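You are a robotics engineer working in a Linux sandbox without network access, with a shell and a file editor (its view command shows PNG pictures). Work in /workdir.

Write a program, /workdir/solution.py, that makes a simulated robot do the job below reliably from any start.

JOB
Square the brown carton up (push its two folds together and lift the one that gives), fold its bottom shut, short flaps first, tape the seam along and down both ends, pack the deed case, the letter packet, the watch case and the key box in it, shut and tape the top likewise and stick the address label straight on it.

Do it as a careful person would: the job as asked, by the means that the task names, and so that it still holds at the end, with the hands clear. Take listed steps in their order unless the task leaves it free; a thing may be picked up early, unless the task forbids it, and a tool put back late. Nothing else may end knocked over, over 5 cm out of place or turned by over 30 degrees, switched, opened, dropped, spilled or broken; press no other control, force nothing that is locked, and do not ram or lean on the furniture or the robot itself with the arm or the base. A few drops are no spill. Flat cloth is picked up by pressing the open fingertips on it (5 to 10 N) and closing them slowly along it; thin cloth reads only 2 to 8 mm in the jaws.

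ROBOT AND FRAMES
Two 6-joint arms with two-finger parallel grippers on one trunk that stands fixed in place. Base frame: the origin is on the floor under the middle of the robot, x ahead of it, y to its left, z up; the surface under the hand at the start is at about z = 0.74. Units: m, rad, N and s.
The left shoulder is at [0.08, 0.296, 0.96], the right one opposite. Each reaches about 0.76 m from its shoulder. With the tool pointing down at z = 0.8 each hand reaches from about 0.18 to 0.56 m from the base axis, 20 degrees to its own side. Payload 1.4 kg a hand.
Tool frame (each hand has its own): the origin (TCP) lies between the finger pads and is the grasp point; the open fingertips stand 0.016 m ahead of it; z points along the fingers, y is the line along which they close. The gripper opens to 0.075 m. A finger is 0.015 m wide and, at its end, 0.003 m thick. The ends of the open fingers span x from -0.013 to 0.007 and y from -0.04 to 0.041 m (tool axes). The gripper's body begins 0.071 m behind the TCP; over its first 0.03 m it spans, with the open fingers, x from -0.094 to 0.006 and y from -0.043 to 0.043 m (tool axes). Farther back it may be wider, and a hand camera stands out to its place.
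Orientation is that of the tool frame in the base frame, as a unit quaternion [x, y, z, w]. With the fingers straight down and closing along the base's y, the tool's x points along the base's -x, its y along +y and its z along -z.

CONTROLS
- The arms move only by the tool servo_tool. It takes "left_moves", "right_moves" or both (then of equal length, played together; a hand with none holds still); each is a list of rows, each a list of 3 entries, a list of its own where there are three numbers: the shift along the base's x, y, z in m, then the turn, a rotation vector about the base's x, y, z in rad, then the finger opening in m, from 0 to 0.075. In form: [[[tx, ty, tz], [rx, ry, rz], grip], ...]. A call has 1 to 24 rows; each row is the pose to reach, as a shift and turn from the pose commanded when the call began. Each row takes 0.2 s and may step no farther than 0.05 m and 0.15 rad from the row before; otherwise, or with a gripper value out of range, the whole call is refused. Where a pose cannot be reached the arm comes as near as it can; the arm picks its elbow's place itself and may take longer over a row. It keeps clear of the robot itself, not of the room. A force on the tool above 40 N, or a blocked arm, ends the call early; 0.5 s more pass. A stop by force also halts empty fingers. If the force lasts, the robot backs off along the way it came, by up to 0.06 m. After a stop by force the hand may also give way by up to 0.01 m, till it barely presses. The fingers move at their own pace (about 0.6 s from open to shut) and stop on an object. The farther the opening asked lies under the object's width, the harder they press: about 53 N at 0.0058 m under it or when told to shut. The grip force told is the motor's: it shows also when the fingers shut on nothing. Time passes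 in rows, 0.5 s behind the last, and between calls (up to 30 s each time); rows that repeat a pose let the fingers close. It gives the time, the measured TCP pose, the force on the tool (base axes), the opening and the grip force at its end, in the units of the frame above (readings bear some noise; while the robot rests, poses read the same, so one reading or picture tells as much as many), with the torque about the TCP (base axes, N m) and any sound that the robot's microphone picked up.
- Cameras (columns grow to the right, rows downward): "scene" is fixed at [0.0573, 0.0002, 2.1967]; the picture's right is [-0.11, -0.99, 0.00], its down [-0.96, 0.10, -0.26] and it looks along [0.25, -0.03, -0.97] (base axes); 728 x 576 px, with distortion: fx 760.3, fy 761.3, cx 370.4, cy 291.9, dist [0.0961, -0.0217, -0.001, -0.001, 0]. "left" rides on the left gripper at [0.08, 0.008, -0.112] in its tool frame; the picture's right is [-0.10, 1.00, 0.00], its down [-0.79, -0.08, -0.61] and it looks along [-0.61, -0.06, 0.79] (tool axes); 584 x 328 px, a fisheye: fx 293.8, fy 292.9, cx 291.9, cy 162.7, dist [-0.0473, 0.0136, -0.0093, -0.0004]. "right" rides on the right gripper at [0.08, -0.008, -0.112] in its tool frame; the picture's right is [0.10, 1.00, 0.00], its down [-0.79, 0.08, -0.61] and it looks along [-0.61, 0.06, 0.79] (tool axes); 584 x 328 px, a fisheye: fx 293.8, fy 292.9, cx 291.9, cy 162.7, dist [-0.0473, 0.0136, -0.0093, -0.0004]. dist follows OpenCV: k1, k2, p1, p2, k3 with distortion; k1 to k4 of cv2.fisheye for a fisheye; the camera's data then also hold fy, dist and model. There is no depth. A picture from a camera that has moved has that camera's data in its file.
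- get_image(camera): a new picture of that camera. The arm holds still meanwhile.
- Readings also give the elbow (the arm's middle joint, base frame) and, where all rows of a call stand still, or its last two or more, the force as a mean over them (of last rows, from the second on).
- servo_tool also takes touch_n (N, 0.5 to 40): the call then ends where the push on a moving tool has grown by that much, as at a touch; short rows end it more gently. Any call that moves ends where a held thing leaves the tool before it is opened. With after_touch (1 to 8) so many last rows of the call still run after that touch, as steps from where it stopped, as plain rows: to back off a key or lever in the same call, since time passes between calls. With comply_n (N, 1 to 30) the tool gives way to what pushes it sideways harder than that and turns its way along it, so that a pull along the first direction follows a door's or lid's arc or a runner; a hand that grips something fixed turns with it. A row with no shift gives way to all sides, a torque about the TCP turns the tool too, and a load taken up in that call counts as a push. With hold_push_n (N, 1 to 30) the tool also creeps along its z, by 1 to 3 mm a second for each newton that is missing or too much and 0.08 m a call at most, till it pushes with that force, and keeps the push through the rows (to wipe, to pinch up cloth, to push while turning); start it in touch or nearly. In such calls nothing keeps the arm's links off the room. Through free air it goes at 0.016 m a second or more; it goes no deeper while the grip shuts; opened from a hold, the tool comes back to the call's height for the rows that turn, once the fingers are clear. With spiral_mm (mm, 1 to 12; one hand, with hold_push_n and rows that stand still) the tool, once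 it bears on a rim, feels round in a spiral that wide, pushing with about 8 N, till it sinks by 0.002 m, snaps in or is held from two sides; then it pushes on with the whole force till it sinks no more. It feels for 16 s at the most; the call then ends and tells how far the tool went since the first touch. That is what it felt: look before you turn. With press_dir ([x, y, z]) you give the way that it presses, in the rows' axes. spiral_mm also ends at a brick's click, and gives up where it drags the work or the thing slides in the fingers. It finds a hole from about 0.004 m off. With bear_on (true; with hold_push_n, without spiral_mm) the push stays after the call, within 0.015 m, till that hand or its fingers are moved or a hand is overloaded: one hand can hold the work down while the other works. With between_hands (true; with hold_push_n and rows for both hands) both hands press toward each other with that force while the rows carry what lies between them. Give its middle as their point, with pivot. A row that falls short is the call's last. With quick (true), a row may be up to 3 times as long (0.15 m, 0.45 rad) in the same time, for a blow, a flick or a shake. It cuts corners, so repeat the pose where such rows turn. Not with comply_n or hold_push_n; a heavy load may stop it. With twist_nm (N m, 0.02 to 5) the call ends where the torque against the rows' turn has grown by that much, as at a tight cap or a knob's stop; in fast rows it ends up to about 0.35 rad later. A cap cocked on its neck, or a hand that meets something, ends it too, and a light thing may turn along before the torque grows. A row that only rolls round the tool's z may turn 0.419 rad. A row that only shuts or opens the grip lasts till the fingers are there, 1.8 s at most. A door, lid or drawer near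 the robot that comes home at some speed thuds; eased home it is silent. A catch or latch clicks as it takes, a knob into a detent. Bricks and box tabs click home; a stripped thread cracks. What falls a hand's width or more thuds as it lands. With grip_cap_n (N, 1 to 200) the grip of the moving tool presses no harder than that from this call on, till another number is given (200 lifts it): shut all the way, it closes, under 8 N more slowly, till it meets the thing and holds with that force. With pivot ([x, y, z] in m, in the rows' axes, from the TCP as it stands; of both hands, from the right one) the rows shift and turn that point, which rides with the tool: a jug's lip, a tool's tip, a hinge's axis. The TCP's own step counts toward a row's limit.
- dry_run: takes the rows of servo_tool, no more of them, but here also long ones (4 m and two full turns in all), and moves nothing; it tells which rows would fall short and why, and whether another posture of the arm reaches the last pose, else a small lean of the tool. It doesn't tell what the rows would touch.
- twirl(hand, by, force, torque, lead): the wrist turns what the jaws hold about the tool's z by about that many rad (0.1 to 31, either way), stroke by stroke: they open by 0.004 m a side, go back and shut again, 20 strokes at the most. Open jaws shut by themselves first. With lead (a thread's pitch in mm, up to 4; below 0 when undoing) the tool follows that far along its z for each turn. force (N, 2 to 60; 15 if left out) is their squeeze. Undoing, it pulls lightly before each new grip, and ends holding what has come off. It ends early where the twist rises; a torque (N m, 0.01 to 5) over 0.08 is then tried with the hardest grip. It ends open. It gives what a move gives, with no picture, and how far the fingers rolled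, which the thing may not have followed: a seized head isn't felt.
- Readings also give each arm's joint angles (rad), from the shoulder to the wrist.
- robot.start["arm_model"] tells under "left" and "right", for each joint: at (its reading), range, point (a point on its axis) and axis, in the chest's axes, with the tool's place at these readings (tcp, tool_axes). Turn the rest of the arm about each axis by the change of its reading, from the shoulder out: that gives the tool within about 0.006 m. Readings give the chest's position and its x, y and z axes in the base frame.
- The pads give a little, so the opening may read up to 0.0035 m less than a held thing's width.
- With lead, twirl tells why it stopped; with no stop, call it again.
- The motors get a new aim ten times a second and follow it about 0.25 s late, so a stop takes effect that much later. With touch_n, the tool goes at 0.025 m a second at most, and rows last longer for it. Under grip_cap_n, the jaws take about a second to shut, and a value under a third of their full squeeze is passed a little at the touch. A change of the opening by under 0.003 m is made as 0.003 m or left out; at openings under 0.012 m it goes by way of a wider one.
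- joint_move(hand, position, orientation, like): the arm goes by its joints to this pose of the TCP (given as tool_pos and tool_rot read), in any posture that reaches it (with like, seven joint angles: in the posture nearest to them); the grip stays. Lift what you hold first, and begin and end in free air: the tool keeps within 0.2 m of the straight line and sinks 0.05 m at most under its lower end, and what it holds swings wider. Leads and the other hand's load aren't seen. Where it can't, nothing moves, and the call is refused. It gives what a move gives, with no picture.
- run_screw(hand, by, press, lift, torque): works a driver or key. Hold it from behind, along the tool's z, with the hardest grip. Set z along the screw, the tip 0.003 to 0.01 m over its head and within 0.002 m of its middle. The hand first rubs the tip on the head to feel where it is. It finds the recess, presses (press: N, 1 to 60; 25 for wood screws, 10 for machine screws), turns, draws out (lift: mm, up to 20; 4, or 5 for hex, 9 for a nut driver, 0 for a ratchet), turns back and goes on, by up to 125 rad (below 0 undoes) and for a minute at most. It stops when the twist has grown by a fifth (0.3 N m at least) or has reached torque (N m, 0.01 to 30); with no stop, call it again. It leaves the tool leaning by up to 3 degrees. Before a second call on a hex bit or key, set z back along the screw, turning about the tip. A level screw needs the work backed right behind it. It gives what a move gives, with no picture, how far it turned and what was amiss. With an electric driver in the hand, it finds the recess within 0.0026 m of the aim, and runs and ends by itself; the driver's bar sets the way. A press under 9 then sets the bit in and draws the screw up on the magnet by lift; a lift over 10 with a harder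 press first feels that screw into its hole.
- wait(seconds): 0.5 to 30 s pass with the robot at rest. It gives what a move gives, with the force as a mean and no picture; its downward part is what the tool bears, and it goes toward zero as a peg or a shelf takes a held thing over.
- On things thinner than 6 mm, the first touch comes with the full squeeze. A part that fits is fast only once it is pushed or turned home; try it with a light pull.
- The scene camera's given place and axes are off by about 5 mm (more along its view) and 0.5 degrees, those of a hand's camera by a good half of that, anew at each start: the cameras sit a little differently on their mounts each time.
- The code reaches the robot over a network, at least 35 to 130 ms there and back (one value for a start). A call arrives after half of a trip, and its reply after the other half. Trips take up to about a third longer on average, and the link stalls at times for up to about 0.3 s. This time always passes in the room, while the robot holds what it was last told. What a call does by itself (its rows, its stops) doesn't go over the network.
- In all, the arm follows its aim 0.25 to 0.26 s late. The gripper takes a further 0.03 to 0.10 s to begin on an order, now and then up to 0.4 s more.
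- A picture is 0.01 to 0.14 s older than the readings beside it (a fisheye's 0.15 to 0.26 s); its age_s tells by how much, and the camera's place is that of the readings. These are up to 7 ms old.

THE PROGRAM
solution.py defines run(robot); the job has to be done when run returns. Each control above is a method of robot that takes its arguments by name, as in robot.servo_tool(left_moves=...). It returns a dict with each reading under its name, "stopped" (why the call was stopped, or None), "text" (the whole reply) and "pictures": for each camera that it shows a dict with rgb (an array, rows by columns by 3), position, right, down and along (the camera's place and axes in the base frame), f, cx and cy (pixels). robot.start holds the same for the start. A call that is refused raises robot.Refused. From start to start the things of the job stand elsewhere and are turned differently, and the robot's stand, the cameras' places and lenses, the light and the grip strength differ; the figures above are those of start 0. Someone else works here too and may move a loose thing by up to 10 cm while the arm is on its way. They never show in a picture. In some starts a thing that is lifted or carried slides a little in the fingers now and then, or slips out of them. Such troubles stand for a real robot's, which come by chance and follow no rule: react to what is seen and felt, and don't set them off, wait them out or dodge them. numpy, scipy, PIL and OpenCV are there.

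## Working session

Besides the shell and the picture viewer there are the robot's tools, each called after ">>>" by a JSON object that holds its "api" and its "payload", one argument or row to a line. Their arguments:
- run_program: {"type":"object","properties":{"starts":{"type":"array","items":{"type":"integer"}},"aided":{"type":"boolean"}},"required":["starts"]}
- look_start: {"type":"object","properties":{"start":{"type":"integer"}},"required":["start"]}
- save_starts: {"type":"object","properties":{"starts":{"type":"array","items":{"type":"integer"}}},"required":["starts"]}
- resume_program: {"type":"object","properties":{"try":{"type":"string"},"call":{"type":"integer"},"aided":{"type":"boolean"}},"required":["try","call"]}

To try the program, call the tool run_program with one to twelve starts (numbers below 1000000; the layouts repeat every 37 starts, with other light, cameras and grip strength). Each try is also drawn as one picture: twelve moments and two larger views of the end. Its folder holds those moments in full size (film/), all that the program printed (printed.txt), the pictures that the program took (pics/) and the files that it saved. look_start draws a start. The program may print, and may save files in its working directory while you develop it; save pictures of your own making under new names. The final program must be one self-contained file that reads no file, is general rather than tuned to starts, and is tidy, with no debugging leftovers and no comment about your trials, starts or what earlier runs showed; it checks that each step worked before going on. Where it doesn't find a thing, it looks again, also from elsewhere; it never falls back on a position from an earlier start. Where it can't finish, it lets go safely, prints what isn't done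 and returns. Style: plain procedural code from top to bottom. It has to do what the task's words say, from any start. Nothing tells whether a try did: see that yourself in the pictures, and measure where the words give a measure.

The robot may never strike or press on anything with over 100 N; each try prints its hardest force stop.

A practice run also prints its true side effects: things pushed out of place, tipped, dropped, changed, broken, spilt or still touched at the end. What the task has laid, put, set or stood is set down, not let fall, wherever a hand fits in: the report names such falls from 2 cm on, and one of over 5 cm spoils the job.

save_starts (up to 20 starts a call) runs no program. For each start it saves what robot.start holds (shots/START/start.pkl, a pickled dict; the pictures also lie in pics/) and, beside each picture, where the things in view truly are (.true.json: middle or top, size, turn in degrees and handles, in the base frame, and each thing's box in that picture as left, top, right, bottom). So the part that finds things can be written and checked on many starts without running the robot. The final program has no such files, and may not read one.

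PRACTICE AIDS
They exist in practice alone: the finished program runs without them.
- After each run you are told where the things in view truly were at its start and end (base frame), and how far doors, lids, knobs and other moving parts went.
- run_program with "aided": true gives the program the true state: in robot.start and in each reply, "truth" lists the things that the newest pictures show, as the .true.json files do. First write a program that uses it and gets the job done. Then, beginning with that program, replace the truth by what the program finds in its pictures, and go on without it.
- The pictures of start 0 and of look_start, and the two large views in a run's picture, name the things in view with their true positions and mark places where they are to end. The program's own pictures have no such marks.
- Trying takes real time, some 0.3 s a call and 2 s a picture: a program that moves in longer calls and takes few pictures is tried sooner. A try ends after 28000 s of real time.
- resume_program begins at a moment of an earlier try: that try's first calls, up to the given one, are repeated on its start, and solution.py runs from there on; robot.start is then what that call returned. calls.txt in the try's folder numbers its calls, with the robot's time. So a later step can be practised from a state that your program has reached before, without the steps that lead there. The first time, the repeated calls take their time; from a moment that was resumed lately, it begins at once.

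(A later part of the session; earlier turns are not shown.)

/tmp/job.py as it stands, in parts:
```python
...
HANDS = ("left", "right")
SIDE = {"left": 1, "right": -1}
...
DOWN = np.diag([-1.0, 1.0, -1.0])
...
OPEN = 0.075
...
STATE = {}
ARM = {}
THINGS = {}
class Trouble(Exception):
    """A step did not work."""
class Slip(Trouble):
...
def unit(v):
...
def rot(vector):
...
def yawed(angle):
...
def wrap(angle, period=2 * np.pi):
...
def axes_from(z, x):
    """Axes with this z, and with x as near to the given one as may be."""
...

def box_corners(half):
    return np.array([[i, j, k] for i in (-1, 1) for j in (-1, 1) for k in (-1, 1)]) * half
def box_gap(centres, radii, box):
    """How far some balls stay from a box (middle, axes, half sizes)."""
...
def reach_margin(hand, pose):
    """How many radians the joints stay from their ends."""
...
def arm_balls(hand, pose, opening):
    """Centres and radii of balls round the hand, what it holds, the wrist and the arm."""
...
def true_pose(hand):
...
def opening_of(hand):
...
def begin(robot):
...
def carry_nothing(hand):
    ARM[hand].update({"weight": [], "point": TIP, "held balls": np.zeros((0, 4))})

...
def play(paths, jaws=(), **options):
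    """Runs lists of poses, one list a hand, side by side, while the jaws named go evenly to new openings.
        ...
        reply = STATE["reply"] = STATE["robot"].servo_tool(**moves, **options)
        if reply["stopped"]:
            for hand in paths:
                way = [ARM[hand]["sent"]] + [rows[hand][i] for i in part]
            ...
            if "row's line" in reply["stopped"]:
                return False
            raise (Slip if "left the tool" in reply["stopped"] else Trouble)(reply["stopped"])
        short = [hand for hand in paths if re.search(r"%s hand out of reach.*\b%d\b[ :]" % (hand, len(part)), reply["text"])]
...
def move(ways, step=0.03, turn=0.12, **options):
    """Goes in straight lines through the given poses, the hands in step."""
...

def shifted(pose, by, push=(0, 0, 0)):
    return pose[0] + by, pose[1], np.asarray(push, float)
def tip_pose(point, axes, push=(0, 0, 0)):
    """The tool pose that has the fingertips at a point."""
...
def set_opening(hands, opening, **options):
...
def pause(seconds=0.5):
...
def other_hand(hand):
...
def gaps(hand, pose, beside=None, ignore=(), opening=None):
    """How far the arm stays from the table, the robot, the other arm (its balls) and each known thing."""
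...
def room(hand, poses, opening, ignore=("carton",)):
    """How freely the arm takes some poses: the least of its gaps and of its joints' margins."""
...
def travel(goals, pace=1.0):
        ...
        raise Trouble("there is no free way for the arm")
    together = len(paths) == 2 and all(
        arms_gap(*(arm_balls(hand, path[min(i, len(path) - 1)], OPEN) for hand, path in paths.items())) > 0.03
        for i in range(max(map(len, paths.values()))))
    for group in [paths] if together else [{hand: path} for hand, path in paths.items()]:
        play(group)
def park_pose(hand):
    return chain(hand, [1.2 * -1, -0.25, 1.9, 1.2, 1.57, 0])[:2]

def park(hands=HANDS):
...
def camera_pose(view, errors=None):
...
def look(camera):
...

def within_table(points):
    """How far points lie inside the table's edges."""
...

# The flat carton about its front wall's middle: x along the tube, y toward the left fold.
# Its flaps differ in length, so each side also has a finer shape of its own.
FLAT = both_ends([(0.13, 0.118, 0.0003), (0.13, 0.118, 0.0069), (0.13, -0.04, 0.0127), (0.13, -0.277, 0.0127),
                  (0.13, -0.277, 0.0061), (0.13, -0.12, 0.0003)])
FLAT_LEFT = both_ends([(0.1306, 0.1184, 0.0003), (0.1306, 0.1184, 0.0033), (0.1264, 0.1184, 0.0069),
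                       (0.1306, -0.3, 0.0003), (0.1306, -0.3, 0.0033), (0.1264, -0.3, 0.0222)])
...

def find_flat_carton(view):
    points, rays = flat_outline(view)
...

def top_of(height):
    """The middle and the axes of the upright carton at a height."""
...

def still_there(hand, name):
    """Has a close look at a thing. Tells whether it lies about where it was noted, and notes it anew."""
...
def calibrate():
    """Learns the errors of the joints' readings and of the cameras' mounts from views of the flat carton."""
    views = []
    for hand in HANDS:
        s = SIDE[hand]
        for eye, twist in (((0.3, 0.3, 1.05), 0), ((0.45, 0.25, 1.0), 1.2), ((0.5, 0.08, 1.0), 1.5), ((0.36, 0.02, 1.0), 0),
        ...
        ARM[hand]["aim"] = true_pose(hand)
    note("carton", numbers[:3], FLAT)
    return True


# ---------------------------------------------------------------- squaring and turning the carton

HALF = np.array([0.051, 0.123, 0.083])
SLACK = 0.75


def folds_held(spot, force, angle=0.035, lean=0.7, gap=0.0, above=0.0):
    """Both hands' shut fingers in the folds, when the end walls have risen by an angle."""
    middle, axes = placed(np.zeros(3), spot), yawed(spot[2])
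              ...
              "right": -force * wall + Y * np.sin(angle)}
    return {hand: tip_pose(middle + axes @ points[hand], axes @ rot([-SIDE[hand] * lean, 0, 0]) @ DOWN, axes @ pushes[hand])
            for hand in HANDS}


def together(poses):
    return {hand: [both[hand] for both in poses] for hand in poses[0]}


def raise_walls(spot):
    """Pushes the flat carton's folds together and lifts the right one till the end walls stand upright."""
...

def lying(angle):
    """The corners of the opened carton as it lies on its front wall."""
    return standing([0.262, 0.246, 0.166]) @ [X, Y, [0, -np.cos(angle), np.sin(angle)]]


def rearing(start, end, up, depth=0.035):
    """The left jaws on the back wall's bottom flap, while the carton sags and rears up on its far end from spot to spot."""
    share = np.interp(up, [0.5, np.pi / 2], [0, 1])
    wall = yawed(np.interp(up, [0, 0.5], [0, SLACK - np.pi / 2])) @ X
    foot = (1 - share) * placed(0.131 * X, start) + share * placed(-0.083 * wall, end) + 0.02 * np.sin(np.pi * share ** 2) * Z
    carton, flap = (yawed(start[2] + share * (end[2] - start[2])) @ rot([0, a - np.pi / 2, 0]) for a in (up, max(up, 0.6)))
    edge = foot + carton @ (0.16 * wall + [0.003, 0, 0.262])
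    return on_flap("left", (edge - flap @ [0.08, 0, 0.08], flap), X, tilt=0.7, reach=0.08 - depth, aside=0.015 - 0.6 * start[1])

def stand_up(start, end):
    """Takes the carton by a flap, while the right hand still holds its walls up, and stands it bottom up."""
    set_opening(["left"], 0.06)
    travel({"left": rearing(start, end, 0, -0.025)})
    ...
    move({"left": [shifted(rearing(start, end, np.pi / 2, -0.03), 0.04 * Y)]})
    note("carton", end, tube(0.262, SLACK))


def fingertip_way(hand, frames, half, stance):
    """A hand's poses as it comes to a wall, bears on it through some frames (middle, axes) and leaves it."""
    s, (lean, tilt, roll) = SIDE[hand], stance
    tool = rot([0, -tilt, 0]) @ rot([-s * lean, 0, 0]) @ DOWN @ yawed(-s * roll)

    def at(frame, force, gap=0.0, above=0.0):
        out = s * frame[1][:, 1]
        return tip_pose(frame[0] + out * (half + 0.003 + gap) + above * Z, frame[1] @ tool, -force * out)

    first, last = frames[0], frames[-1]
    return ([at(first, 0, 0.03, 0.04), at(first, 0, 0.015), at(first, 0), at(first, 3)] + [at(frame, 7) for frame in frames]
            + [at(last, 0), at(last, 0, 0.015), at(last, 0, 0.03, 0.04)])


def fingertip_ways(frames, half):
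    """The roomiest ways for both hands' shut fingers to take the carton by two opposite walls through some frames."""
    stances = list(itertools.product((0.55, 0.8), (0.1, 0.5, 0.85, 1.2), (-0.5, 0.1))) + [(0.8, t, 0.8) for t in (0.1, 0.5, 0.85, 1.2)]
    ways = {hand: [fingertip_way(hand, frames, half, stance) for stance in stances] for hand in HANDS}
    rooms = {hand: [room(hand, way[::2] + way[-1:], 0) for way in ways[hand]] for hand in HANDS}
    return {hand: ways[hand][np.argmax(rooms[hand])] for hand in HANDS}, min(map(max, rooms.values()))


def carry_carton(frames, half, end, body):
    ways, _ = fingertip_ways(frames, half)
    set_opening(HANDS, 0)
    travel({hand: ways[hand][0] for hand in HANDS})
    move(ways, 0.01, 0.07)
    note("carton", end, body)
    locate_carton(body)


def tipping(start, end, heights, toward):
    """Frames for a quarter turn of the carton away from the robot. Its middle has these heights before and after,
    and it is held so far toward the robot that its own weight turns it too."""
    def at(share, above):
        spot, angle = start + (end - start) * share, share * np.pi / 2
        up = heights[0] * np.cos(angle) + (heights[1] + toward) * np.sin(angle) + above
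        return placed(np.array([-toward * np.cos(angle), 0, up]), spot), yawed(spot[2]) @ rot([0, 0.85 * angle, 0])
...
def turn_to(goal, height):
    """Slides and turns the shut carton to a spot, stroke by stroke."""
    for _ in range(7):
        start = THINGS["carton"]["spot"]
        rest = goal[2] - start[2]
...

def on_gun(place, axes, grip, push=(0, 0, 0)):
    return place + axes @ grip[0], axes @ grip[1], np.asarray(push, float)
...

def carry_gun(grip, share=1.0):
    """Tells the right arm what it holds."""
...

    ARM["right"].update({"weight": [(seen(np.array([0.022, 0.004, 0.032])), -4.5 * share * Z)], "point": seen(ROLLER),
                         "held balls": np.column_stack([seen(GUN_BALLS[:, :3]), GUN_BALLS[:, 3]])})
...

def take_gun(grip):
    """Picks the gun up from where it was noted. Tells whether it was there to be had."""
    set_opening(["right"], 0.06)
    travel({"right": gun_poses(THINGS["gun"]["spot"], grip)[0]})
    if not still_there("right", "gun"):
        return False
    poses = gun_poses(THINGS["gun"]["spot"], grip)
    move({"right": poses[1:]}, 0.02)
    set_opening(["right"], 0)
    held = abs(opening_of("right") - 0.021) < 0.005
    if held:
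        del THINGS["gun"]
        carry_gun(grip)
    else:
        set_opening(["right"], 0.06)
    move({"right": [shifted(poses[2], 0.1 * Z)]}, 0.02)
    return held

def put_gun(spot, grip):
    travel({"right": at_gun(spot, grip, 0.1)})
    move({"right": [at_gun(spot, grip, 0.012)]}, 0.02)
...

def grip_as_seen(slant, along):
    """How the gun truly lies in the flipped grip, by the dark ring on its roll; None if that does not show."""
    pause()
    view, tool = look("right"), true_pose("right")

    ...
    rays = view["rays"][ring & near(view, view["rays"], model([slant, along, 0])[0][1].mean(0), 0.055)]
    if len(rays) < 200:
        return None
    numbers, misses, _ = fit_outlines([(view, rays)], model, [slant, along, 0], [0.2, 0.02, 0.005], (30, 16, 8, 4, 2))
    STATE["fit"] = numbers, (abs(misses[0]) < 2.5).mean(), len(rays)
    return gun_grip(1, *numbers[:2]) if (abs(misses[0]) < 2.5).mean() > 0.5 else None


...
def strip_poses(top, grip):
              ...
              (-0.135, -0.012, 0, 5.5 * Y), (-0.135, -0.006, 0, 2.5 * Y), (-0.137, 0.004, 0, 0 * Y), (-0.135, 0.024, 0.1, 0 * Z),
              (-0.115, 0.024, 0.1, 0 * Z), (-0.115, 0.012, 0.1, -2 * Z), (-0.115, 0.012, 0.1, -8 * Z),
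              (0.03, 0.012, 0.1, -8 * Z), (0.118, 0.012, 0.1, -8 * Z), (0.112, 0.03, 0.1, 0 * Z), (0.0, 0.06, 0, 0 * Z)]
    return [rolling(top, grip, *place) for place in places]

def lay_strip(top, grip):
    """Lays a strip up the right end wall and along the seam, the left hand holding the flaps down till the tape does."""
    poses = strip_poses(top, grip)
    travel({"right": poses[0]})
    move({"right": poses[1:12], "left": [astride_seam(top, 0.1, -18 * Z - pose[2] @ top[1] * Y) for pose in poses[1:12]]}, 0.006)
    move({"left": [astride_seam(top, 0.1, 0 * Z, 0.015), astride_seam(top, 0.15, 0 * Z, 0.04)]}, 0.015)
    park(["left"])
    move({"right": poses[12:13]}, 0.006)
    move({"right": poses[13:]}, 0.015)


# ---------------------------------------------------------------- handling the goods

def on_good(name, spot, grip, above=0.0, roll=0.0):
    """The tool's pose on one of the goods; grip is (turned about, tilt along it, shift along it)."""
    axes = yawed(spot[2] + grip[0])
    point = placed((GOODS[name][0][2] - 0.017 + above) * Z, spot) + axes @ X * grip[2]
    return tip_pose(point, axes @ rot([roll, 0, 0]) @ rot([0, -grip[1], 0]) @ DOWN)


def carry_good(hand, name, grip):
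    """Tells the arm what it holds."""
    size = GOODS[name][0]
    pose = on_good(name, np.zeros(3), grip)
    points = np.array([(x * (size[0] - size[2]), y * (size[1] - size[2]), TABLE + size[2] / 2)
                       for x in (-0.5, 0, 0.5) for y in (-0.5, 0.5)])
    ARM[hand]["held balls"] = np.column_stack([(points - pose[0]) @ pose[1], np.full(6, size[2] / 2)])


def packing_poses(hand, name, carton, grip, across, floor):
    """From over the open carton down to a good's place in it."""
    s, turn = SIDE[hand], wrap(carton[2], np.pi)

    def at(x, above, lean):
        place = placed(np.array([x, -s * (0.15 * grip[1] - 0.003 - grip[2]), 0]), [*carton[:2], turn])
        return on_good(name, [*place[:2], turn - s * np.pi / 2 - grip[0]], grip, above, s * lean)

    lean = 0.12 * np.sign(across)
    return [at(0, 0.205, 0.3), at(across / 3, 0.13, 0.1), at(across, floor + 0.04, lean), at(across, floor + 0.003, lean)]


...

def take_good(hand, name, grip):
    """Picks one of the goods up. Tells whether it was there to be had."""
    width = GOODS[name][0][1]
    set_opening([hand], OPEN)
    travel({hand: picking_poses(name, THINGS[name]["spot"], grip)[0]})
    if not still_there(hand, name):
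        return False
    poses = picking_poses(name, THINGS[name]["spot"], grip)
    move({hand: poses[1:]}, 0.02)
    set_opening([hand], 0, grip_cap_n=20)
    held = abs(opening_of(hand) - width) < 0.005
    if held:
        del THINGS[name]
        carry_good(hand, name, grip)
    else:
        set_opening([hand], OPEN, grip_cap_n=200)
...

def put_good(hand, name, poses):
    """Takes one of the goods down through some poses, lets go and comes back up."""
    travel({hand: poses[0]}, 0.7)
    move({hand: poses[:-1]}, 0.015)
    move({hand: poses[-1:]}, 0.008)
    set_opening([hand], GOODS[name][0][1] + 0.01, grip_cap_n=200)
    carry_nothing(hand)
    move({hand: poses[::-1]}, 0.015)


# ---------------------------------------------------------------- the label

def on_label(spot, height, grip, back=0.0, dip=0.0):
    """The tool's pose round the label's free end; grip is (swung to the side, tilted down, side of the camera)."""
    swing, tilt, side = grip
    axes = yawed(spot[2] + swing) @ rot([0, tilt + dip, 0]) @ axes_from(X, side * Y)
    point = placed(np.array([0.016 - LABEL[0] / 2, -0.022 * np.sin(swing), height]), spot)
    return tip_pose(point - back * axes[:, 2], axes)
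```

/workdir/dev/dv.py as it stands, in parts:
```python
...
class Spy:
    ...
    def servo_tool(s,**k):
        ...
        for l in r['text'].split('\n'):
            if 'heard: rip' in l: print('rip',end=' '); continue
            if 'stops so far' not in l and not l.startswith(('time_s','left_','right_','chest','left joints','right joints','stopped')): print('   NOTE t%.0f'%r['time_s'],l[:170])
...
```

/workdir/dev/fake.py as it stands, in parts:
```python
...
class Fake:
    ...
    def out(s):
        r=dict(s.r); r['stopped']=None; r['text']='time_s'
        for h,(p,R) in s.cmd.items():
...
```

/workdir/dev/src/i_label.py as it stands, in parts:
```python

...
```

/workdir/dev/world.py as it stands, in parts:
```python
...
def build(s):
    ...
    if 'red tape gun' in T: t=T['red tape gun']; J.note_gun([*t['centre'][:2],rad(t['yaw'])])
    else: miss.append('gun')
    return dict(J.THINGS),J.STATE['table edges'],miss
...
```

```bash
cd /workdir; cat > /tmp/t.py <<'EOF'
import sys; sys.path.insert(0,'/workdir/dev')
from world import *
for s in range(37):
    load_world(s); T=J.THINGS; c=T['carton']['spot']; E=J.STATE['table edges']
    rel=lambda n: np.r_[((T[n]['spot']-c)*[1,1,0]@J.yawed(c[2]))[:2],J.wrap(T[n]['spot'][2]-c[2])].round(2) if n in T else None
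    print(s,'E %.2f %.2f %.2f'%(E[0,0],E[0,1],E[1,1]),'c',c.round(2),'gun',rel('gun'),'deed',T['deed case']['spot'].round(2) if 'deed case' in T else None,'F',T['feeder']['spot'].round(2),'P %.2f'%(T['poster']['spot'][0]-.1) if 'poster' in T else '',[n for n in J.GOODS if n not in T] or '')
EOF
python /tmp/t.py
```

```text
0 E 0.24 -0.65 0.65 c [0.41 0.1  0.28] gun [-0.06 -0.37 -0.24] deed [ 0.39 -0.52 -2.95] F [ 0.62  0.32 -0.38] P 0.68 
1 E 0.28 -0.64 0.65 c [ 0.44  0.08 -0.21] gun [ 0.17 -0.33  0.12] deed [ 0.57 -0.41  2.86] F [ 0.63  0.28 -0.44] P 0.72 
2 E 0.29 -0.64 0.65 c [ 0.48  0.05 -0.24] gun None deed [ 0.57 -0.46 -1.55] F [ 0.6   0.39 -0.54] P 0.78 
3 E 0.28 -0.69 0.62 c [0.48 0.04 0.  ] gun None deed [ 0.53 -0.53  0.79] F [0.59 0.28 0.  ] P 0.76 
4 E 0.28 -0.70 0.59 c [0.48 0.04 0.  ] gun [ 0.03 -0.39  0.09] deed [ 0.45 -0.54  2.23] F [0.59 0.28 0.  ] P 0.76 
5 E 0.19 -0.65 0.64 c [0.32 0.05 0.3 ] gun [-0.02 -0.36 -0.58] deed [ 0.34 -0.48 -0.35] F [ 0.56  0.34 -0.16] P 0.67 
6 E 0.28 -0.70 0.60 c [ 0.49 -0.    0.31] gun None deed [ 0.51 -0.53 -2.76] F [ 0.63  0.28 -0.38] P 0.74 
7 E 0.33 -0.60 0.69 c [0.48 0.15 0.37] gun [-0.03 -0.38  0.  ] deed [ 0.53 -0.46  0.24] F [0.73 0.36 0.09] P 0.79 
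8 E 0.33 -0.54 0.75 c [ 0.5   0.2  -0.23] gun [ 0.14 -0.35  0.44] deed [ 0.64 -0.36 -3.05] F [ 0.69  0.44 -0.3 ] P 0.76 
9 E 0.29 -0.71 0.59 c [0.45 0.01 0.45] gun [-0.14 -0.33 -0.44] deed [ 0.49 -0.53 -2.84] F [0.58 0.28 0.  ] P 0.76 
10 E 0.18 -0.54 0.70 c [0.34 0.17 0.07] gun [ 0.07 -0.35  0.16] deed [ 0.32 -0.37  0.17] F [ 0.46  0.47 -0.02] P 0.63 
11 E 0.28 -0.59 0.71 c [0.37 0.17 0.1 ] gun None deed [ 0.65 -0.39  2.93] F [ 0.6   0.36 -0.33] P 0.77 
12 E 0.24 -0.74 0.54 c [ 0.42 -0.01  0.  ] gun [ 0.03 -0.39  0.09] deed [ 0.5  -0.57 -0.73] F [0.54 0.23 0.  ] P 0.71 
13 E 0.18 -0.66 0.64 c [0.38 0.09 0.  ] gun None deed [ 0.41 -0.47  2.86] F [0.49 0.33 0.  ] P 0.66 
14 E 0.24 -0.70 0.60 c [ 0.4   0.03 -0.1 ] gun [ 0.11 -0.35  0.24] deed [ 0.35 -0.55  1.4 ] F [ 0.56  0.23 -0.19] P 0.72 
15 E 0.34 -0.59 0.71 c [ 0.53  0.15 -0.  ] gun [ 0.   -0.36  0.28] deed [ 0.46 -0.43 -2.83] F [0.6  0.45 0.14] P 0.83 
16 E 0.18 -0.60 0.69 c [0.34 0.14 0.02] gun [ 0.11 -0.42  0.07] deed [ 0.45 -0.43 -2.97] F [0.53 0.41 0.21] P 0.66 
17 E 0.19 -0.76 0.55 c [ 0.34  0.02 -0.05] gun None deed [ 0.44 -0.56 -0.45] F [0.48 0.2  0.45] P 0.65 
18 E 0.34 -0.65 0.64 c [0.54 0.09 0.  ] gun None deed [ 0.54 -0.48 -1.5 ] F [0.64 0.33 0.  ] P 0.82 
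19 E 0.23 -0.61 0.68 c [ 0.45  0.12 -0.07] gun None deed [ 0.49 -0.44  1.97] F [0.54 0.38 0.  ] P 0.71 
20 E 0.18 -0.66 0.65 c [0.38 0.05 0.3 ] gun None deed [ 0.39 -0.47  2.44] F [ 0.57  0.33 -0.61] P 0.65 
21 E 0.28 -0.60 0.70 c [0.47 0.13 0.  ] gun [ 0.04 -0.38  0.09] deed [ 0.41 -0.42  1.87] F [0.59 0.38 0.  ] P 0.76 
22 E 0.18 -0.55 0.75 c [0.35 0.21 0.27] gun [-0.06 -0.4  -0.39] deed [ 0.42 -0.41 -2.09] F [ 0.51  0.46 -0.14] P 0.63 
23 E 0.33 -0.59 0.70 c [ 0.56  0.13 -0.55] gun [ 0.23 -0.26  0.68] deed [ 0.63 -0.47 -0.82] F [0.71 0.37 0.26] P 0.81 
24 E 0.28 -0.56 0.71 c [ 0.48  0.2  -0.24] gun [ 0.16 -0.43 -0.03] deed [ 0.45 -0.45  2.22] F [0.67 0.35 0.37] P 0.75 
25 E 0.32 -0.70 0.60 c [0.49 0.04 0.03] gun None deed [ 0.61 -0.49  1.88] F [ 0.66  0.27 -0.17] P 0.79 
26 E 0.19 -0.70 0.59 c [ 0.42  0.03 -0.05] gun None deed [ 0.41 -0.56  2.16] F [0.52 0.26 0.45] P 0.60 
27 E 0.34 -0.54 0.76 c [ 0.52  0.3  -0.35] gun [ 0.24 -0.43  0.51] deed [ 0.53 -0.34  0.26] F [0.73 0.4  0.19] P 0.81 
28 E 0.23 -0.65 0.65 c [0.36 0.07 0.05] gun None deed [ 0.46 -0.48  0.17] F [0.61 0.31 0.54] P 0.65 
29 E 0.17 -0.68 0.60 c [ 0.45  0.05 -0.16] gun [ 0.02 -0.4   0.24] deed [ 0.41 -0.56 -0.52] F [0.49 0.28 0.  ] P 0.65 
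30 E 0.25 -0.64 0.67 c [ 0.5   0.09 -0.18] gun [ 0.01 -0.38  0.26] deed [ 0.44 -0.5  -0.91] F [0.55 0.34 0.3 ] P 0.71 
31 E 0.29 -0.64 0.66 c [0.43 0.11 0.03] gun None deed [ 0.53 -0.45  2.97] F [ 0.61  0.31 -0.09] P 0.70 
32 E 0.19 -0.66 0.63 c [0.32 0.07 0.3 ] gun None deed [ 0.37 -0.46  2.62] F [0.53 0.33 0.1 ] P 0.62 
33 E 0.24 -0.74 0.55 c [ 0.45 -0.04  0.05] gun [ 0.06 -0.35 -0.09] deed [ 0.36 -0.52 -0.07] F [ 0.57  0.21 -0.24] P 0.73 
34 E 0.29 -0.66 0.65 c [0.49 0.08 0.03] gun [ 0.01 -0.38  0.06] deed [ 0.54 -0.43  3.07] F [0.59 0.33 0.  ] P 0.78 
35 E 0.24 -0.77 0.53 c [ 0.43 -0.02 -0.  ] gun [ 0.03 -0.37  0.09] deed [ 0.46 -0.57  2.5 ] F [0.54 0.23 0.  ] P 0.72 
36 E 0.23 -0.54 0.75 c [ 0.43  0.17 -0.17] gun [ 0.14 -0.36  0.08] deed [ 0.47 -0.37 -0.68] F [0.58 0.43 0.51] P 0.63 
```

```bash
cd /workdir; sed -n '4,$p' runs/076_start19/solution.py | grep -v finally; cut -c1-230 runs/076_start19/printed.txt | head -20; python - <<'EOF'
from PIL import Image
import glob
a=Image.open('/workdir/shots/19/pics/000_scene.png'); print(a.size)
f=sorted(glob.glob('/workdir/runs/077_start19/film/*'))[-1]
b=Image.open('/workdir/start0/pics/000_scene.png').crop((200,20,460,200)).resize((1040,720),Image.LANCZOS); b.save('/workdir/v/a.png')
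EOF
```

```text
    start(robot,'sealed19')
    try:
        J.locate('feeder'); s=J.THINGS['feeder']['spot']
        if fake(): s=np.array([.54,.38,0]); J.note('feeder',s,J.standing(J.FEEDER)+.026*X)
        J.set_opening(J.HANDS,.075)
        v=J.look_from(L,[J.placed(np.array([-.17,0,.22]),s)],J.placed(np.array([-.02,0,.075]),s)); J.find('feeder',[v]); s=J.THINGS['feeder']['spot']
        print(J.look_from(R,[(.5,.1,.98),(.46,.1,1.0),(.45,.05,1.02)],J.placed(np.array([-.02,0,.1]),s)) is None)
        g=(0,.4,-1); O=lambda up=0,back=0,dip=0:J.on_label(s,.075+up,g,back,dip); print(J.room(L,[O(),O(0,.04)],.03,('feeder',)))
        J.set_opening([L],.03); J.travel({L:O(0,.05)}); M({L:[O()]},.01); label('at',[L,R]); J.set_opening([L],0); label('shut',[L,R]); st(L); mark('labelheld19')
        for up,dip in((.01,0),(.03,-.1),(.06,-.2),(.12,-.25)):
            M({L:[O(up,0,dip)]},.004); label(up,[L,R])
        mark('labelup19')
    except (J.Trouble,AssertionError) as e: print(e); walls('end')
  find feeder scene [ 0.534  0.376 -0.   ] 1.00 err (array([-6., -4.]), 0)
  find feeder left [ 0.539  0.378 -0.013] 0.96 err (array([-1., -2.]), -1)
False
0.02615512294504054
at [-0.6, 0.5, 0.7] 0.0301 [{'centre': [0.54, 0.38, 0.815], 'yaw': -90.0, 'tilt': 0, 'foot_top_z': [0.814, 0.816]}]
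   WARN {('l', 'feeder'): (-0.006, 0, 1)} run:12 set_opening:292
shut [-3.9, 0.4, 2.3] 0.0001 [{'centre': [0.542, 0.38, 0.822], 'yaw': -90.0, 'tilt': 0, 'foot_top_z': [0.815, 0.829]}]
 l t854 [0.485 0.376 0.828] err [2.2 0.2 6.7] [ 0.3 -1.7 -0.3] F [-3.9, 0.4, 2.3] w 0.0001
   WARN {('l', 'feeder'): (-0.003, 0, 3)} run:14
0.01 [0.0, -0.2, -0.1] 0.0001 [{'centre': [0.539, 0.379, 0.823], 'yaw': -90.0, 'tilt': 2, 'foot_top_z': [0.815, 0.831]}]
0.03 [0.0, 0.2, 0.6] 0.0001 [{'centre': [0.538, 0.38, 0.832], 'yaw': -90.0, 'tilt': 19, 'foot_top_z': [0.815, 0.85]}]
0.06 [0.0, 0.6, 0.4] 0.0001 [{'centre': [0.536, 0.38, 0.856], 'yaw': -90.0, 'tilt': 27, 'foot_top_z': [0.833, 0.879]}]
0.12 [0.1, 0.3, -1.3] 0.0001 [{'centre': [0.535, 0.379, 0.917], 'yaw': -90.0, 'tilt': 24, 'foot_top_z': [0.897, 0.937]}]
(728, 576)
```

View /workdir/v/a.png

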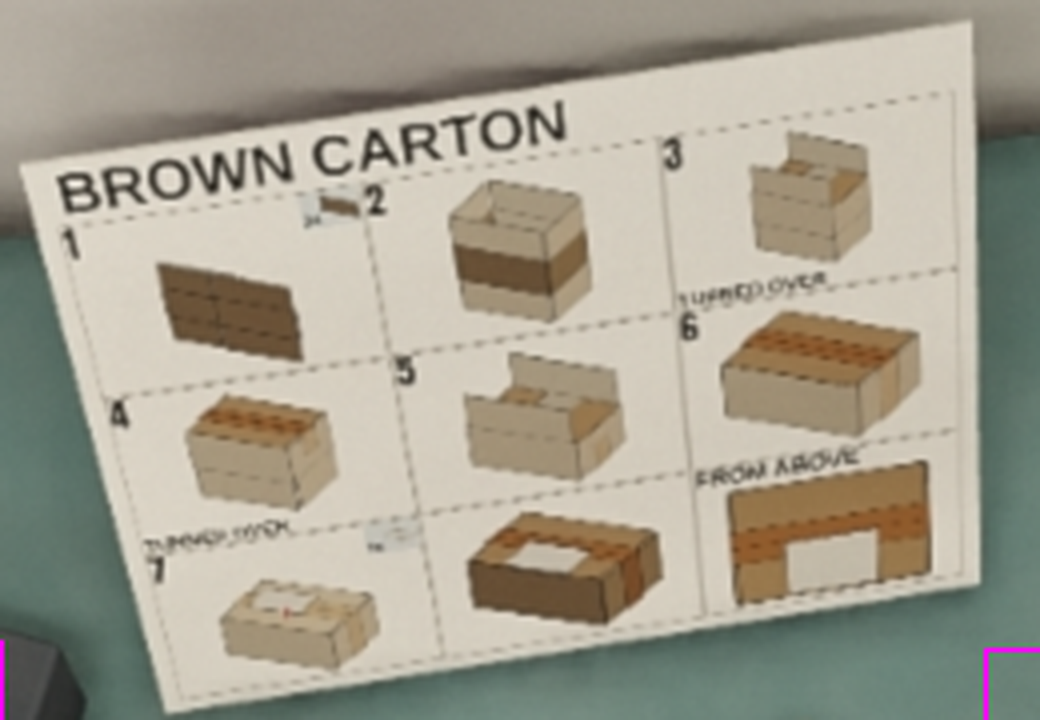

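```bash
cd /workdir; cat > /tmp/e.py <<'EOF'
import sys; sys.path.insert(0,'/workdir/dev')
from ed import *
# ---- core
sub('a','''def box_corners(half):''','''def apart(one, other):
    """How much two spots (x, y, turn) differ, in metres."""
    return np.linalg.norm((one - other) * [1, 1, 0.15])


def box_corners(half):''')
sub('a','''        if reply["stopped"]:
''','''        STATE["tape heard"] = STATE.get("tape heard") or "heard: rip" in reply["text"]
        if reply["stopped"]:
''')
sub('a','''def shifted(pose''','''def together(poses):
    return {hand: [both[hand] for both in poses] for hand in poses[0]}


def shifted(pose''')
fun('e','together','')
sub('b','''    together = len(paths) == 2''','''    at_once = len(paths) == 2''')
sub('b','if together else','if at_once else')
sub('b','1.2 * -1','-1.2')
open('dev/src/b_route.py','a').write('''

def withdraw(hands):
    """Takes empty hands off the work, back along their fingers."""
    for hand in hands:
        if len(ARM[hand]["held balls"]) and opening_of(hand) > 0.012:
            continue
        carry_nothing(hand)
        pose = ARM[hand]["aim"] = true_pose(hand)
        set_opening([hand], min(OPEN, opening_of(hand) + 0.02), grip_cap_n=200)
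        ends = [shifted(pose, length * unit(0.5 * Z - pose[1] @ Z)) for length in (0.1, 0.06, 0.03)]
        for end in [end for end in ends if reach_margin(hand, end) > 0 and gaps(hand, end)[1] > 0][:1]:
            move({hand: [end]}, 0.015)


def persist(step, *arguments, free=HANDS, tries=4):
    """Runs a step, and after a trouble runs it again from its beginning."""
    for _ in range(tries - 1):
        try:
            return step(*arguments)
        except Trouble:
            withdraw(free)
    return step(*arguments)
''')
# ---- seeing
sub('c','''def within_table(''','''def share_of(view, colour, middle, axes, half):
    """How much of the bare or covered card in a rectangle has a colour."""
    place, turn = camera_pose(view)
    eye, rays = (place - middle) @ axes, view["rays"] @ (turn.T @ axes)
    length = -eye[2] / (rays[..., 2:] + 1e-9)
    inside = (abs(eye[:2] + rays[..., :2] * length) < half).all(-1) & (length[..., 0] > 0)
    return mask_of(view, colour)[inside].sum() / max(mask_of(view, colour, "card")[inside].sum(), 0.3 * inside.sum(), 1)


def within_table(''')
sub('d','''# The flat carton about its front wall's middle: x along the tube, y toward the left fold.
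# Its flaps differ in length, so each side also has a finer shape of its own.
FLAT = both_ends([(0.13, 0.118, 0.0003), (0.13, 0.118, 0.0069), (0.13, -0.04, 0.0127), (0.13, -0.277, 0.0127),
                  (0.13, -0.277, 0.0061), (0.13, -0.12, 0.0003)])
''','''def lying(angle):
    """The corners of the carton that lies on its front wall, its end walls risen by an angle.
    x runs along the tube from that wall's middle, y toward the left fold."""
    over, up, card = 0.16 * np.cos(angle), 0.16 * np.sin(angle), 0.004 * np.sin(angle)
    return both_ends([(0.13, 0.118 + card, 0.0003), (0.13, 0.118 + card, 0.0069), (0.13, 0.12 + card - over, 0.0071 + up),
                      (0.13, -0.117 - card - over, 0.0071 + up), (0.13, -0.117 - card - over, 0.0005 + up),
                      (0.13, -0.12 - card, 0.0003)])


# The flat carton's flaps differ in length, so each side also has a finer shape of its own.
FLAT = lying(0.035)
''')
fun('e','lying','')
fun('d','note','''
def box_round(body, spot):
    return placed((body.max(0) + body.min(0)) / 2, spot), yawed(spot[2]), np.ptp(body, axis=0) / 2


def note(name, spot, *bodies):
    """Remembers where a thing stands, and the boxes round its bodies that the arms keep off."""
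    THINGS[name] = {"spot": np.array(spot, float), "body": bodies[0], "boxes": [box_round(body, spot) for body in bodies]}


def spot_of(name):
    return THINGS[name]["spot"].copy()
''')
fun('d','find_flat_carton','''
def find_lying_carton(view):
    """Notes the carton that is not yet squared, and tells by what angle its end walls have risen."""
    points, rays = flat_outline(view)
    if len(rays) < 80:
        raise Trouble("the carton is not to be found")
    (x, y, turn), _, _ = rectangle_round(points)
    starts = [[*(yawed(t) @ [0, 0.08, 0] + [x, y, 0])[:2], t] for t in (wrap(turn + np.pi / 2, np.pi), 0.0)]
    fits = {angle: fit_on_table([(view, rays)], [lying(angle)], starts) for angle in (0.035, 0.2, 0.35, 0.5, 0.65)}
    angle = max(fits, key=lambda angle: fits[angle][1] + 0.1 * (angle < 0.1))
    if fits[angle][1] < 0.45:
        raise Trouble("the carton is not to be made out")
    note("carton", fits[angle][0], lying(angle))
    return angle
''')
sub('d','''def top_of(height):''','''def expect_carton():
    """Makes sure that the carton has not been moved while the hands came to it."""
    before = THINGS["carton"]
    find_carton(before["body"])
    if apart(spot_of("carton"), before["spot"]) > 0.018:
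        raise Trouble("the carton has been moved")
    THINGS["carton"] = before


def top_of(height):''')
fun('d','still_there','''
def expect(hand, name):
    """Has a close look at a thing, notes it anew and makes sure that it has not been moved."""
    pause()
    before = spot_of(name)
    if not find(name, [look(hand)]) and not find(name, [look("scene")]):
        raise Trouble("the %s is gone" % name)
    spot = THINGS[name]["spot"]
    spot[2] = before[2] + wrap(spot[2] - before[2], 2 * np.pi if name == "gun" else np.pi)
    if apart(spot, before) > 0.025:
        raise Trouble("the %s has been moved" % name)
''')
sub('d','''    views = []
    for hand in HANDS:
        s = SIDE[hand]''','''    park()
    find_lying_carton(look("scene"))
    views = []
    for hand in HANDS:
        s = SIDE[hand]''')
sub('d','''< 9:
        return False''','''< 9:
        raise Trouble("the views of the carton do not agree")''')
sub('d','''    note("carton", numbers[:3], FLAT)
    return True
''','''    note("carton", numbers[:3], FLAT)


def survey():
    park()
    view = look("scene")
    find_table(view)
    find_poster(view)
    find_lying_carton(view)
    for name in [name for name in (*GOODS, "gun", "feeder") if not find(name, [view])]:
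        locate(name)
''')
# ---- carton
sub('e','lean=0.7, gap','lean=0.7, gap')
sub('e','''    return {hand: tip_pose(middle + axes @ points[hand], axes @ rot([-SIDE[hand] * lean, 0, 0]) @ DOWN, axes @ pushes[hand])
            for hand in HANDS}''','''    leans = {"left": -0.25, "right": lean}
    return {hand: tip_pose(middle + axes @ points[hand], axes @ rot(leans[hand] * X) @ DOWN, axes @ pushes[hand]) for hand in HANDS}''')
fun('e','raise_walls','''
def raise_walls(risen):
    """Pushes the lying carton's folds together and lifts the right one till the end walls stand upright."""
    spot = spot_of("carton")
    set_opening(HANDS, 0)
    travel(folds_held(spot, 0, risen, gap=0.014, above=0.05))
    expect_carton()
    move(together([folds_held(spot, 0, risen, gap=0.014, above=0.01), folds_held(spot, 0, risen, gap=0.012)]), 0.008)
    move(together([folds_held(spot, 0, risen, gap=0.004)]), 0.004)
    if risen < 0.2:
        play(together([folds_held(spot, force) for force in np.linspace(2, 16, 6)]
                      + [folds_held(spot, 16, angle) for angle in np.linspace(0.035, 0.2, 5)]))
    play(together([folds_held(spot, np.interp(angle + 2 * risen, [0.27, 0.67], [14, 6]), angle)
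                   for angle in np.linspace(max(0.2, risen), np.pi / 2, 16)]))
    move({"left": [folds_held(spot, 0, gap=0.02, above=above)["left"] for above in (0.003, 0.06)]}, 0.015)
    if (find_carton(lying, angles=(0.1, 0.6, np.pi / 2)) or 0) < 1.4:
        raise Trouble("the carton's walls have not risen")
''')
sub('e','''def stand_up(start, end):
    """Takes the carton by a flap, while the right hand still holds its walls up, and stands it bottom up."""
''','''def stand_up():
    """Takes the carton by a flap, while the right hand still holds its walls up, and stands it bottom up."""
    start, end = spot_of("carton"), np.array([0.4, -0.03, 0.6])
''')
sub('e','''    note("carton", end, tube(0.262, SLACK))
''','''    note("carton", end, tube(0.262, SLACK))


def locate_slack_carton():
    """Finds the upright carton that is not yet square, and tells the angle between its walls."""
    return locate_carton(lambda angle: tube(0.262, angle), (0.6, 1.0))


def dragging(hand, start, end, point, tilt):
    """Poses in which the fingertips press on a point of a thing and draw it from one spot to another."""
    middle, way = placed(point, (start + end) / 2), placed(point, end) - placed(point, start)
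    heading = np.arctan2(middle[1] - 0.3 * SIDE[hand], middle[0] - 0.06) - (start[2] + end[2]) / 2

    def at(spot, above, push=(0, 0, 0)):
        tip = placed(point + (above + 0.007 * np.sin(tilt)) * Z, spot)
        return tip_pose(tip, yawed(spot[2] + heading) @ rot([0, -tilt, 0]) @ DOWN, push)

    pull = 2 * way / (np.linalg.norm(way) + 0.01) - 6 * Z
    return ([at(start, 0.05), at(start, 0.004), at(start, 0, -6 * Z)] + [at(spot, 0, pull) for spot in np.linspace(start, end, 4)]
            + [at(end, 0, -6 * Z), at(end, 0.004), at(end, 0.05)])


def drag(ways):
    set_opening(ways, 0.03)
    travel({hand: way[0] for hand, way in ways.items()})
    move(ways, 0.012, 0.08)


def slide_flat(goal):
    """Draws the lying carton to a spot, and tells by what angle its end walls have risen."""
    points = {"left": np.array([-0.04, 0.06, 0.007]), "right": np.array([-0.04, -0.17, 0.01])}
    for _ in range(4):
        park()
        risen, start = find_lying_carton(look("scene")), spot_of("carton")
        if apart(start, goal) < 0.017:
            return risen
        drag({hand: max((dragging(hand, start, goal, points[hand], tilt) for tilt in (0, 0.3, 0.55)),
                        key=lambda way: min(0.02, room(hand, way, 0.03))) for hand in HANDS})
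    raise Trouble("the flat carton did not slide")


def open_carton():
    raise_walls(slide_flat(STATE["opening spot"]))
    stand_up()
    locate_slack_carton()
''')
sub('e','''    move(ways, 0.01, 0.07)''','''    expect_carton()
    move(ways, 0.01, 0.07)''')
sub('e','''    for _ in range(7):
        start = THINGS["carton"]["spot"]''','''    locate_carton(tube(height))
    for _ in range(7):
        start = spot_of("carton")''')
sub('e','SLACK = 0.75\n','SLACK = 0.75\nONE_END_SHUT, BOTH_ENDS_SHUT = 0.1836, 0.1052\n')
open('dev/src/e_carton.py','a').write('''

def tape_on_end(x, z):
    """Whether the right hand's camera sees tape at this place of the end wall on its side."""
    middle, axes = top_of(z)
    target = middle + axes @ [x, -HALF[1], 0]
    view = look_from("right", [target + [back, -0.16, up] for up in (0.13, 0.18, 0.23) for back in (0, -0.05, -0.1)], target)
    return bool(view) and share_of(view, "tape", target, axes @ rot([np.pi / 2, 0, 0]), 0.012) > 0.5


def tip_once(before, after, heights, toward, tape):
    """Gives the carton a quarter turn, from one body to another, after which its tape has to show at a place."""
    locate_carton(before)
    start = spot_of("carton")
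    start[2] = wrap(start[2], np.pi)
    carry_carton(tipping(start, STATE["work spot"], heights, toward), HALF[1], STATE["work spot"], after)
    if not tape_on_end(*tape):
        raise Trouble("the carton did not tip over")


def turn_over():
    upright, on_its_side = tube(ONE_END_SHUT), standing([ONE_END_SHUT, 0.246, 0.166]) - 0.0392 * X
    persist(tip_once, upright, on_its_side, (0.131, 0.083), 0.05, (0.03, 0.083))
    persist(tip_once, on_its_side, upright, (0.083, 0.0526), 0.033, (0, 0.023))
''')
# ---- flaps
open('dev/src/f_flaps.py','a').write('''

def take_short_flaps(height, angle):
    rim = top_of(height)
    set_opening(HANDS, 0.05)
    travel(astride_short_flaps(rim, angle, reach=0.1, tilt=0.5))
    expect_carton()
    move(together([astride_short_flaps(rim, angle)]), 0.015)
    pinch(HANDS)


def bring_square(height, angle):
    """Takes the carton by its short flaps to the work spot, and its walls a little past square and back."""
    take_short_flaps(height, angle)
    start, end = spot_of("carton"), STATE["work spot"]
    stages = [*np.linspace([*start[:2], wrap(start[2], np.pi), angle], [*end, 1.57 + 0.25 * (1.57 - angle)], 6),
              [*end, 1.57 + 0.08 * (1.57 - angle)]]
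    move(together([astride_short_flaps((placed(height * Z, stage), yawed(stage[2])), stage[3]) for stage in stages]), 0.01, 0.06)
    note("carton", end, tube(height + 0.08))


def square_up():
    persist(open_carton)
    persist(lambda: bring_square(0.182, locate_slack_carton()))


def shut(height):
    """Folds the flaps of the carton that is held by the short ones, and keeps the left hand on them."""
    rim = top_of(height - CARD / 2)
    fold_short_flaps(rim)
    fold_long_flaps(rim)
    locate_carton(tube(height), free=["right"])


def shut_top():
    persist(lambda: bring_square(BOTH_ENDS_SHUT - CARD / 2, locate_carton(tube(ONE_END_SHUT))))
    shut(BOTH_ENDS_SHUT)
''')
# ---- tape
fun('g','take_gun','''
def take_gun(grip):
    """Picks the gun up, and tells where it lay."""
    set_opening(["right"], 0.06)
    travel({"right": gun_poses(spot_of("gun"), grip)[0]})
    expect("right", "gun")
    poses = gun_poses(spot_of("gun"), grip)
    move({"right": poses[1:]}, 0.02)
    set_opening(["right"], 0)
    if abs(opening_of("right") - 0.021) > 0.005:
        raise Trouble("the gun's handle is not between the fingers")
    STATE["gun's last spot"] = THINGS.pop("gun")["spot"]
    STATE.setdefault("gun's home", STATE["gun's last spot"])
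    carry_gun(grip)
    move({"right": [shifted(poses[2], 0.1 * Z)]}, 0.02)
'''.replace(', and tells where it lay',''))
sub('g','def carry_gun(grip, share=1.0)','def carry_gun(grip)'); sub('g','-4.5 * share * Z','-4.5 * Z')
sub('g','def on_gun(','''TAPING_GRIP = (1, 0.2, -0.038)
CARRYING_GRIPS = [gun_grip(0, slant, -0.045) for slant in (0, 0.2, 0.4)]


def on_gun(''')
sub('g','''def grip_as_seen(slant, along):
    """How the gun truly lies in the flipped grip, by the dark ring on its roll; None if that does not show."""
    pause()
''','''def grip_as_seen():
    """How the gun truly lies in the grip for taping, by the dark ring on its roll."""
    pause()
    _, slant, along = TAPING_GRIP
''')
sub('g','''    if len(rays) < 200:
        return None
''','''    if len(rays) < 200:
        raise Trouble("the gun's roll does not show in the hand")
''')
sub('g','''    return gun_grip(1, *numbers[:2]) if (abs(misses[0]) < 2.5).mean() > 0.5 else None
''','''    if (abs(misses[0]) < 2.5).mean() < 0.5 or abs(numbers[0] - slant) > 0.15:
        raise Trouble("the gun lies askew in the hand")
    return gun_grip(1, *numbers[:2])
''')
sub('g','''              (-0.115, 0.024, 0.1, 0 * Z), (-0.115, 0.012, 0.1, -2 * Z), (-0.115, 0.012, 0.1, -8 * Z),
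              (0.03, 0.012, 0.1, -8 * Z), (0.118, 0.012, 0.1, -8 * Z), (0.112,''','''              (-0.108, 0.024, 0.1, 0 * Z), (-0.108, 0.012, 0.1, -2 * Z), (-0.108, 0.012, 0.1, Y - 8 * Z),
              (0.025, 0.012, 0.1, Y - 8 * Z), (0.113, 0.012, 0.1, Y - 8 * Z), (0.112,''')
fun('g','lay_strip','''
def lay_strip(top, grip):
    """Lays a strip up the right end wall and along the seam, the left hand holding the flaps down till the tape does."""
    poses = strip_poses(top, grip)
    STATE["tape heard"] = False
    move({"right": poses[:12], "left": [astride_seam(top, 0.1, -18 * Z - pose[2] @ top[1] * Y) for pose in poses[:12]]}, 0.006)
    if not STATE["tape heard"]:
        move({"right": poses[-1:]}, 0.015)
        raise Trouble("no tape came off the roll")
    move({"left": [astride_seam(top, 0.1, 0 * Z, 0.015), astride_seam(top, 0.15, 0 * Z, 0.04)]}, 0.015)
    STATE["seam held"] = False
    park(["left"])
    move({"right": poses[12:13]}, 0.006)
    move({"right": poses[13:]}, 0.015)


def gun_room(spot, grip, ignore=("gun",)):
    return room("right", gun_poses(spot, grip), 0.06, ignore)


def lay_gun_down():
    """Puts the gun back where it was taken from, if it is in the hand."""
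    if ARM["right"]["weight"]:
        put_gun(STATE["gun's last spot"])


def move_gun(end, free=HANDS):
    for _ in range(3):
        lay_gun_down()
        locate("gun", free)
        if apart(spot_of("gun"), end) < 0.025:
            return
        take_gun(max(CARRYING_GRIPS, key=lambda grip: min(0.025, gun_room(spot_of("gun"), grip), gun_room(end, grip))))
        put_gun(end)
    raise Trouble("the gun does not lie where it was put")


def hold_seam(height):
    locate_carton(tube(height))
    top = top_of(height)
    set_opening(["left"], 0.05)
    travel({"left": astride_seam(top, 0.15, 0 * Z, 0.04)})
    expect_carton()
    move({"left": [astride_seam(top, 0.1, 0 * Z, 0.01), astride_seam(top, 0.1, -10 * Z)]}, 0.01)
    STATE["seam held"] = True


def tape_once(height):
    """Lays one strip, puts the gun down and looks whether the strip is on the seam and on the end wall."""
    lay_gun_down()
    if not STATE["seam held"]:
        hold_seam(height)
    top, grip = top_of(height), gun_grip(*TAPING_GRIP)
    locate("gun", ["right"])
    if gun_room(spot_of("gun"), grip) < 0.005:
        move_gun(STATE["gun's stand"], ["right"])
    take_gun(grip)
    travel({"right": shifted(strip_poses(top, grip)[0], -0.015 * Y)})
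    grip = grip_as_seen()
    carry_gun(grip)
    lay_strip(top, grip)
    put_gun(STATE["gun's last spot"])
    locate_carton(tube(height))
    if not tape_on_end(0, height - 0.025) or share_of(look("scene"), "tape", *top_of(height), (0.008, 0.09)) < 0.6:
        raise Trouble("the tape does not lie as it should")


def tape_seam(height):
    """A strip begins low on one end wall and runs along the seam; the carton is turned about for a second one."""
    STATE["seam held"] = True
    persist(tape_once, height, free=["right"])
    persist(turn_to, STATE["work spot"] + np.pi * Z, height)
    persist(tape_once, height, free=["right"])
''')
sub('g','''def put_gun(spot, grip):
''','''def put_gun(spot):
    grip = STATE["gun's grip"]
''')
sub('g','''    ARM["right"].update({"weight"''','''    STATE["gun's grip"] = grip
    ARM["right"].update({"weight"''')
# ---- goods
fun('h','carry_good','''
def balls_of(name, spot):
    """Centres and radii of balls that fill a loose thing at a spot."""
    if name == "gun":
        return placed(GUN_BALLS[:, :3], spot), GUN_BALLS[:, 3]
    length, width, height = GOODS[name][0]
    points = [(x * (length - height), y * (width - height), height / 2) for x in np.linspace(-0.5, 0.5, 4) for y in (-0.5, 0.5)]
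    return placed(np.array(points), spot), np.full(8, height / 2)


def carry_good(hand, name, grip):
    """Tells the arm what it holds."""
    pose, (centres, radii) = on_good(name, np.zeros(3), grip), balls_of(name, np.zeros(3))
    ARM[hand]["held balls"] = np.column_stack([(centres - pose[0]) @ pose[1], radii])
    ARM[hand]["good"] = name, THINGS.pop(name)["spot"], grip
''')
sub('a','{"weight": [], "point"','{"good": None, "weight": [], "point"')
fun('h','take_good','''
def take_good(hand, name, grip):
    width = GOODS[name][0][1]
    park([other_hand(hand)])
    set_opening([hand], OPEN)
    travel({hand: picking_poses(name, spot_of(name), grip)[0]})
    expect(hand, name)
    poses = picking_poses(name, spot_of(name), grip)
    move({hand: poses[1:]}, 0.02)
    set_opening([hand], 0, grip_cap_n=20)
    if abs(opening_of(hand) - width) > 0.005:
        raise Trouble("the %s is not between the fingers" % name)
    carry_good(hand, name, grip)
    move({hand: [shifted(poses[2], 0.07 * Z)]}, 0.02)
''')
fun('h','put_good','''
def put_good(hand, name, poses):
    """Takes one of the goods down through some poses, lets go and comes back up."""
    move({hand: poses[:-1]}, 0.015)
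    move({hand: poses[-1:]}, 0.008)
    set_opening([hand], GOODS[name][0][1] + 0.01, grip_cap_n=200)
    carry_nothing(hand)
    move({hand: poses[::-1]}, 0.015)


def put_on_table(hand, name, spot, grip):
    poses = [on_good(name, spot, grip, above) for above in (0.06, 0.02, 0.001)]
    travel({hand: poses[0]}, 0.7)
    put_good(hand, name, poses)
    note(name, spot, standing(GOODS[name][0]))


def lay_goods_down():
    """Puts goods that are in the hands back where they were taken from."""
    for hand in HANDS:
        if ARM[hand]["good"]:
            put_on_table(hand, *ARM[hand]["good"])


def picking_room(name, spot, hand, grip):
    return room(hand, picking_poses(name, spot, grip), OPEN, [name])


def packing_choice(name, spot):
    """The room, the hand and the grip of the best way from a spot into the carton."""
    across, floor, shift = BERTHS[name]
    choices = [(hand, (turn, 0.2, shift)) for hand in HANDS for turn in (0, np.pi)]
    return max((min(picking_room(name, spot, hand, grip),
                    room(hand, packing_poses(hand, name, STATE["work spot"], grip, across, floor), 0.06, THINGS)), hand, grip)
               for hand, grip in choices)


def clearance(name, spot, boxes):
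    return min(box_gap(*balls_of(name, spot), box) for box in boxes)


def boxes_but(*names):
    return [box for name, thing in THINGS.items() if name not in names for box in thing["boxes"]]


def free_spots(name):
    """Spots, nearest first, where one of the goods would be out of the way and in reach for packing."""
    start, boxes = spot_of(name), boxes_but(name) + STATE["kept free"]
    spots = np.array(list(itertools.product(np.arange(0.24, 0.58, 0.025), np.arange(-0.75, 0.76, 0.025),
                                            start[2] + np.arange(-4, 5) * np.pi / 8)))
    for spot in sorted(spots[within_table(spots) > 0.04], key=lambda spot: apart(spot, start)):
        if (within_table(balls_of(name, spot)[0]).min() > 0.015 and clearance(name, spot, boxes) > 0.03
                and packing_choice(name, spot)[0] > 0.018):
            yield spot


def put_aside(name):
    """Carries one of the goods to a free spot, or draws it there if it cannot be gripped. Tells whether there was a way."""
    lay_goods_down()
    locate(name)
    start, size = spot_of(name), GOODS[name][0]
    grips = itertools.product((0, np.pi), (0.2, 0.45, 0.7), (0, 0.025 - 0.4 * size[0]))
    choices = [(hand, grip) for grip in grips for hand in HANDS if picking_room(name, start, hand, grip) > 0.008]
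    for end in free_spots(name):
        for hand, grip in sorted(choices, key=lambda choice: -min(0.02, picking_room(name, start, *choice))):
            if picking_room(name, end, hand, grip) > 0.012:
                take_good(hand, name, grip)
                put_on_table(hand, name, end, grip)
                return True
    for end in free_spots(name):
        if min(clearance(name, spot, boxes_but(name)) for spot in np.linspace(start, end, 8)[1:]) > 0.008:
            for hand, tilt in itertools.product(HANDS, (0.2, 0.5, 0.8)):
                way = dragging(hand, start, end, size[2] * Z, tilt)
                if room(hand, way, 0.03, [name]) > 0.008:
                    park([other_hand(hand)])
                    drag({hand: way})
                    note(name, end, standing(size))
                    return True
    return False


def in_carton(name):
    """Whether one of the goods shows through the carton's opening."""
    return share_of(look("scene"), GOODS[name][1], *top_of(ONE_END_SHUT), (0.075, 0.115)) > 0.004


def pack_one(name):
    lay_goods_down()
    if name not in THINGS:
        park()
        if in_carton(name):
            return
    locate(name)
    if packing_choice(name, spot_of(name))[0] < 0.008 and put_aside(name):
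        locate(name)
    freedom, hand, grip = packing_choice(name, spot_of(name))
    if freedom < 0:
        raise Trouble("there is no room to take the %s" % name)
    take_good(hand, name, grip)
    locate_carton(tube(ONE_END_SHUT))
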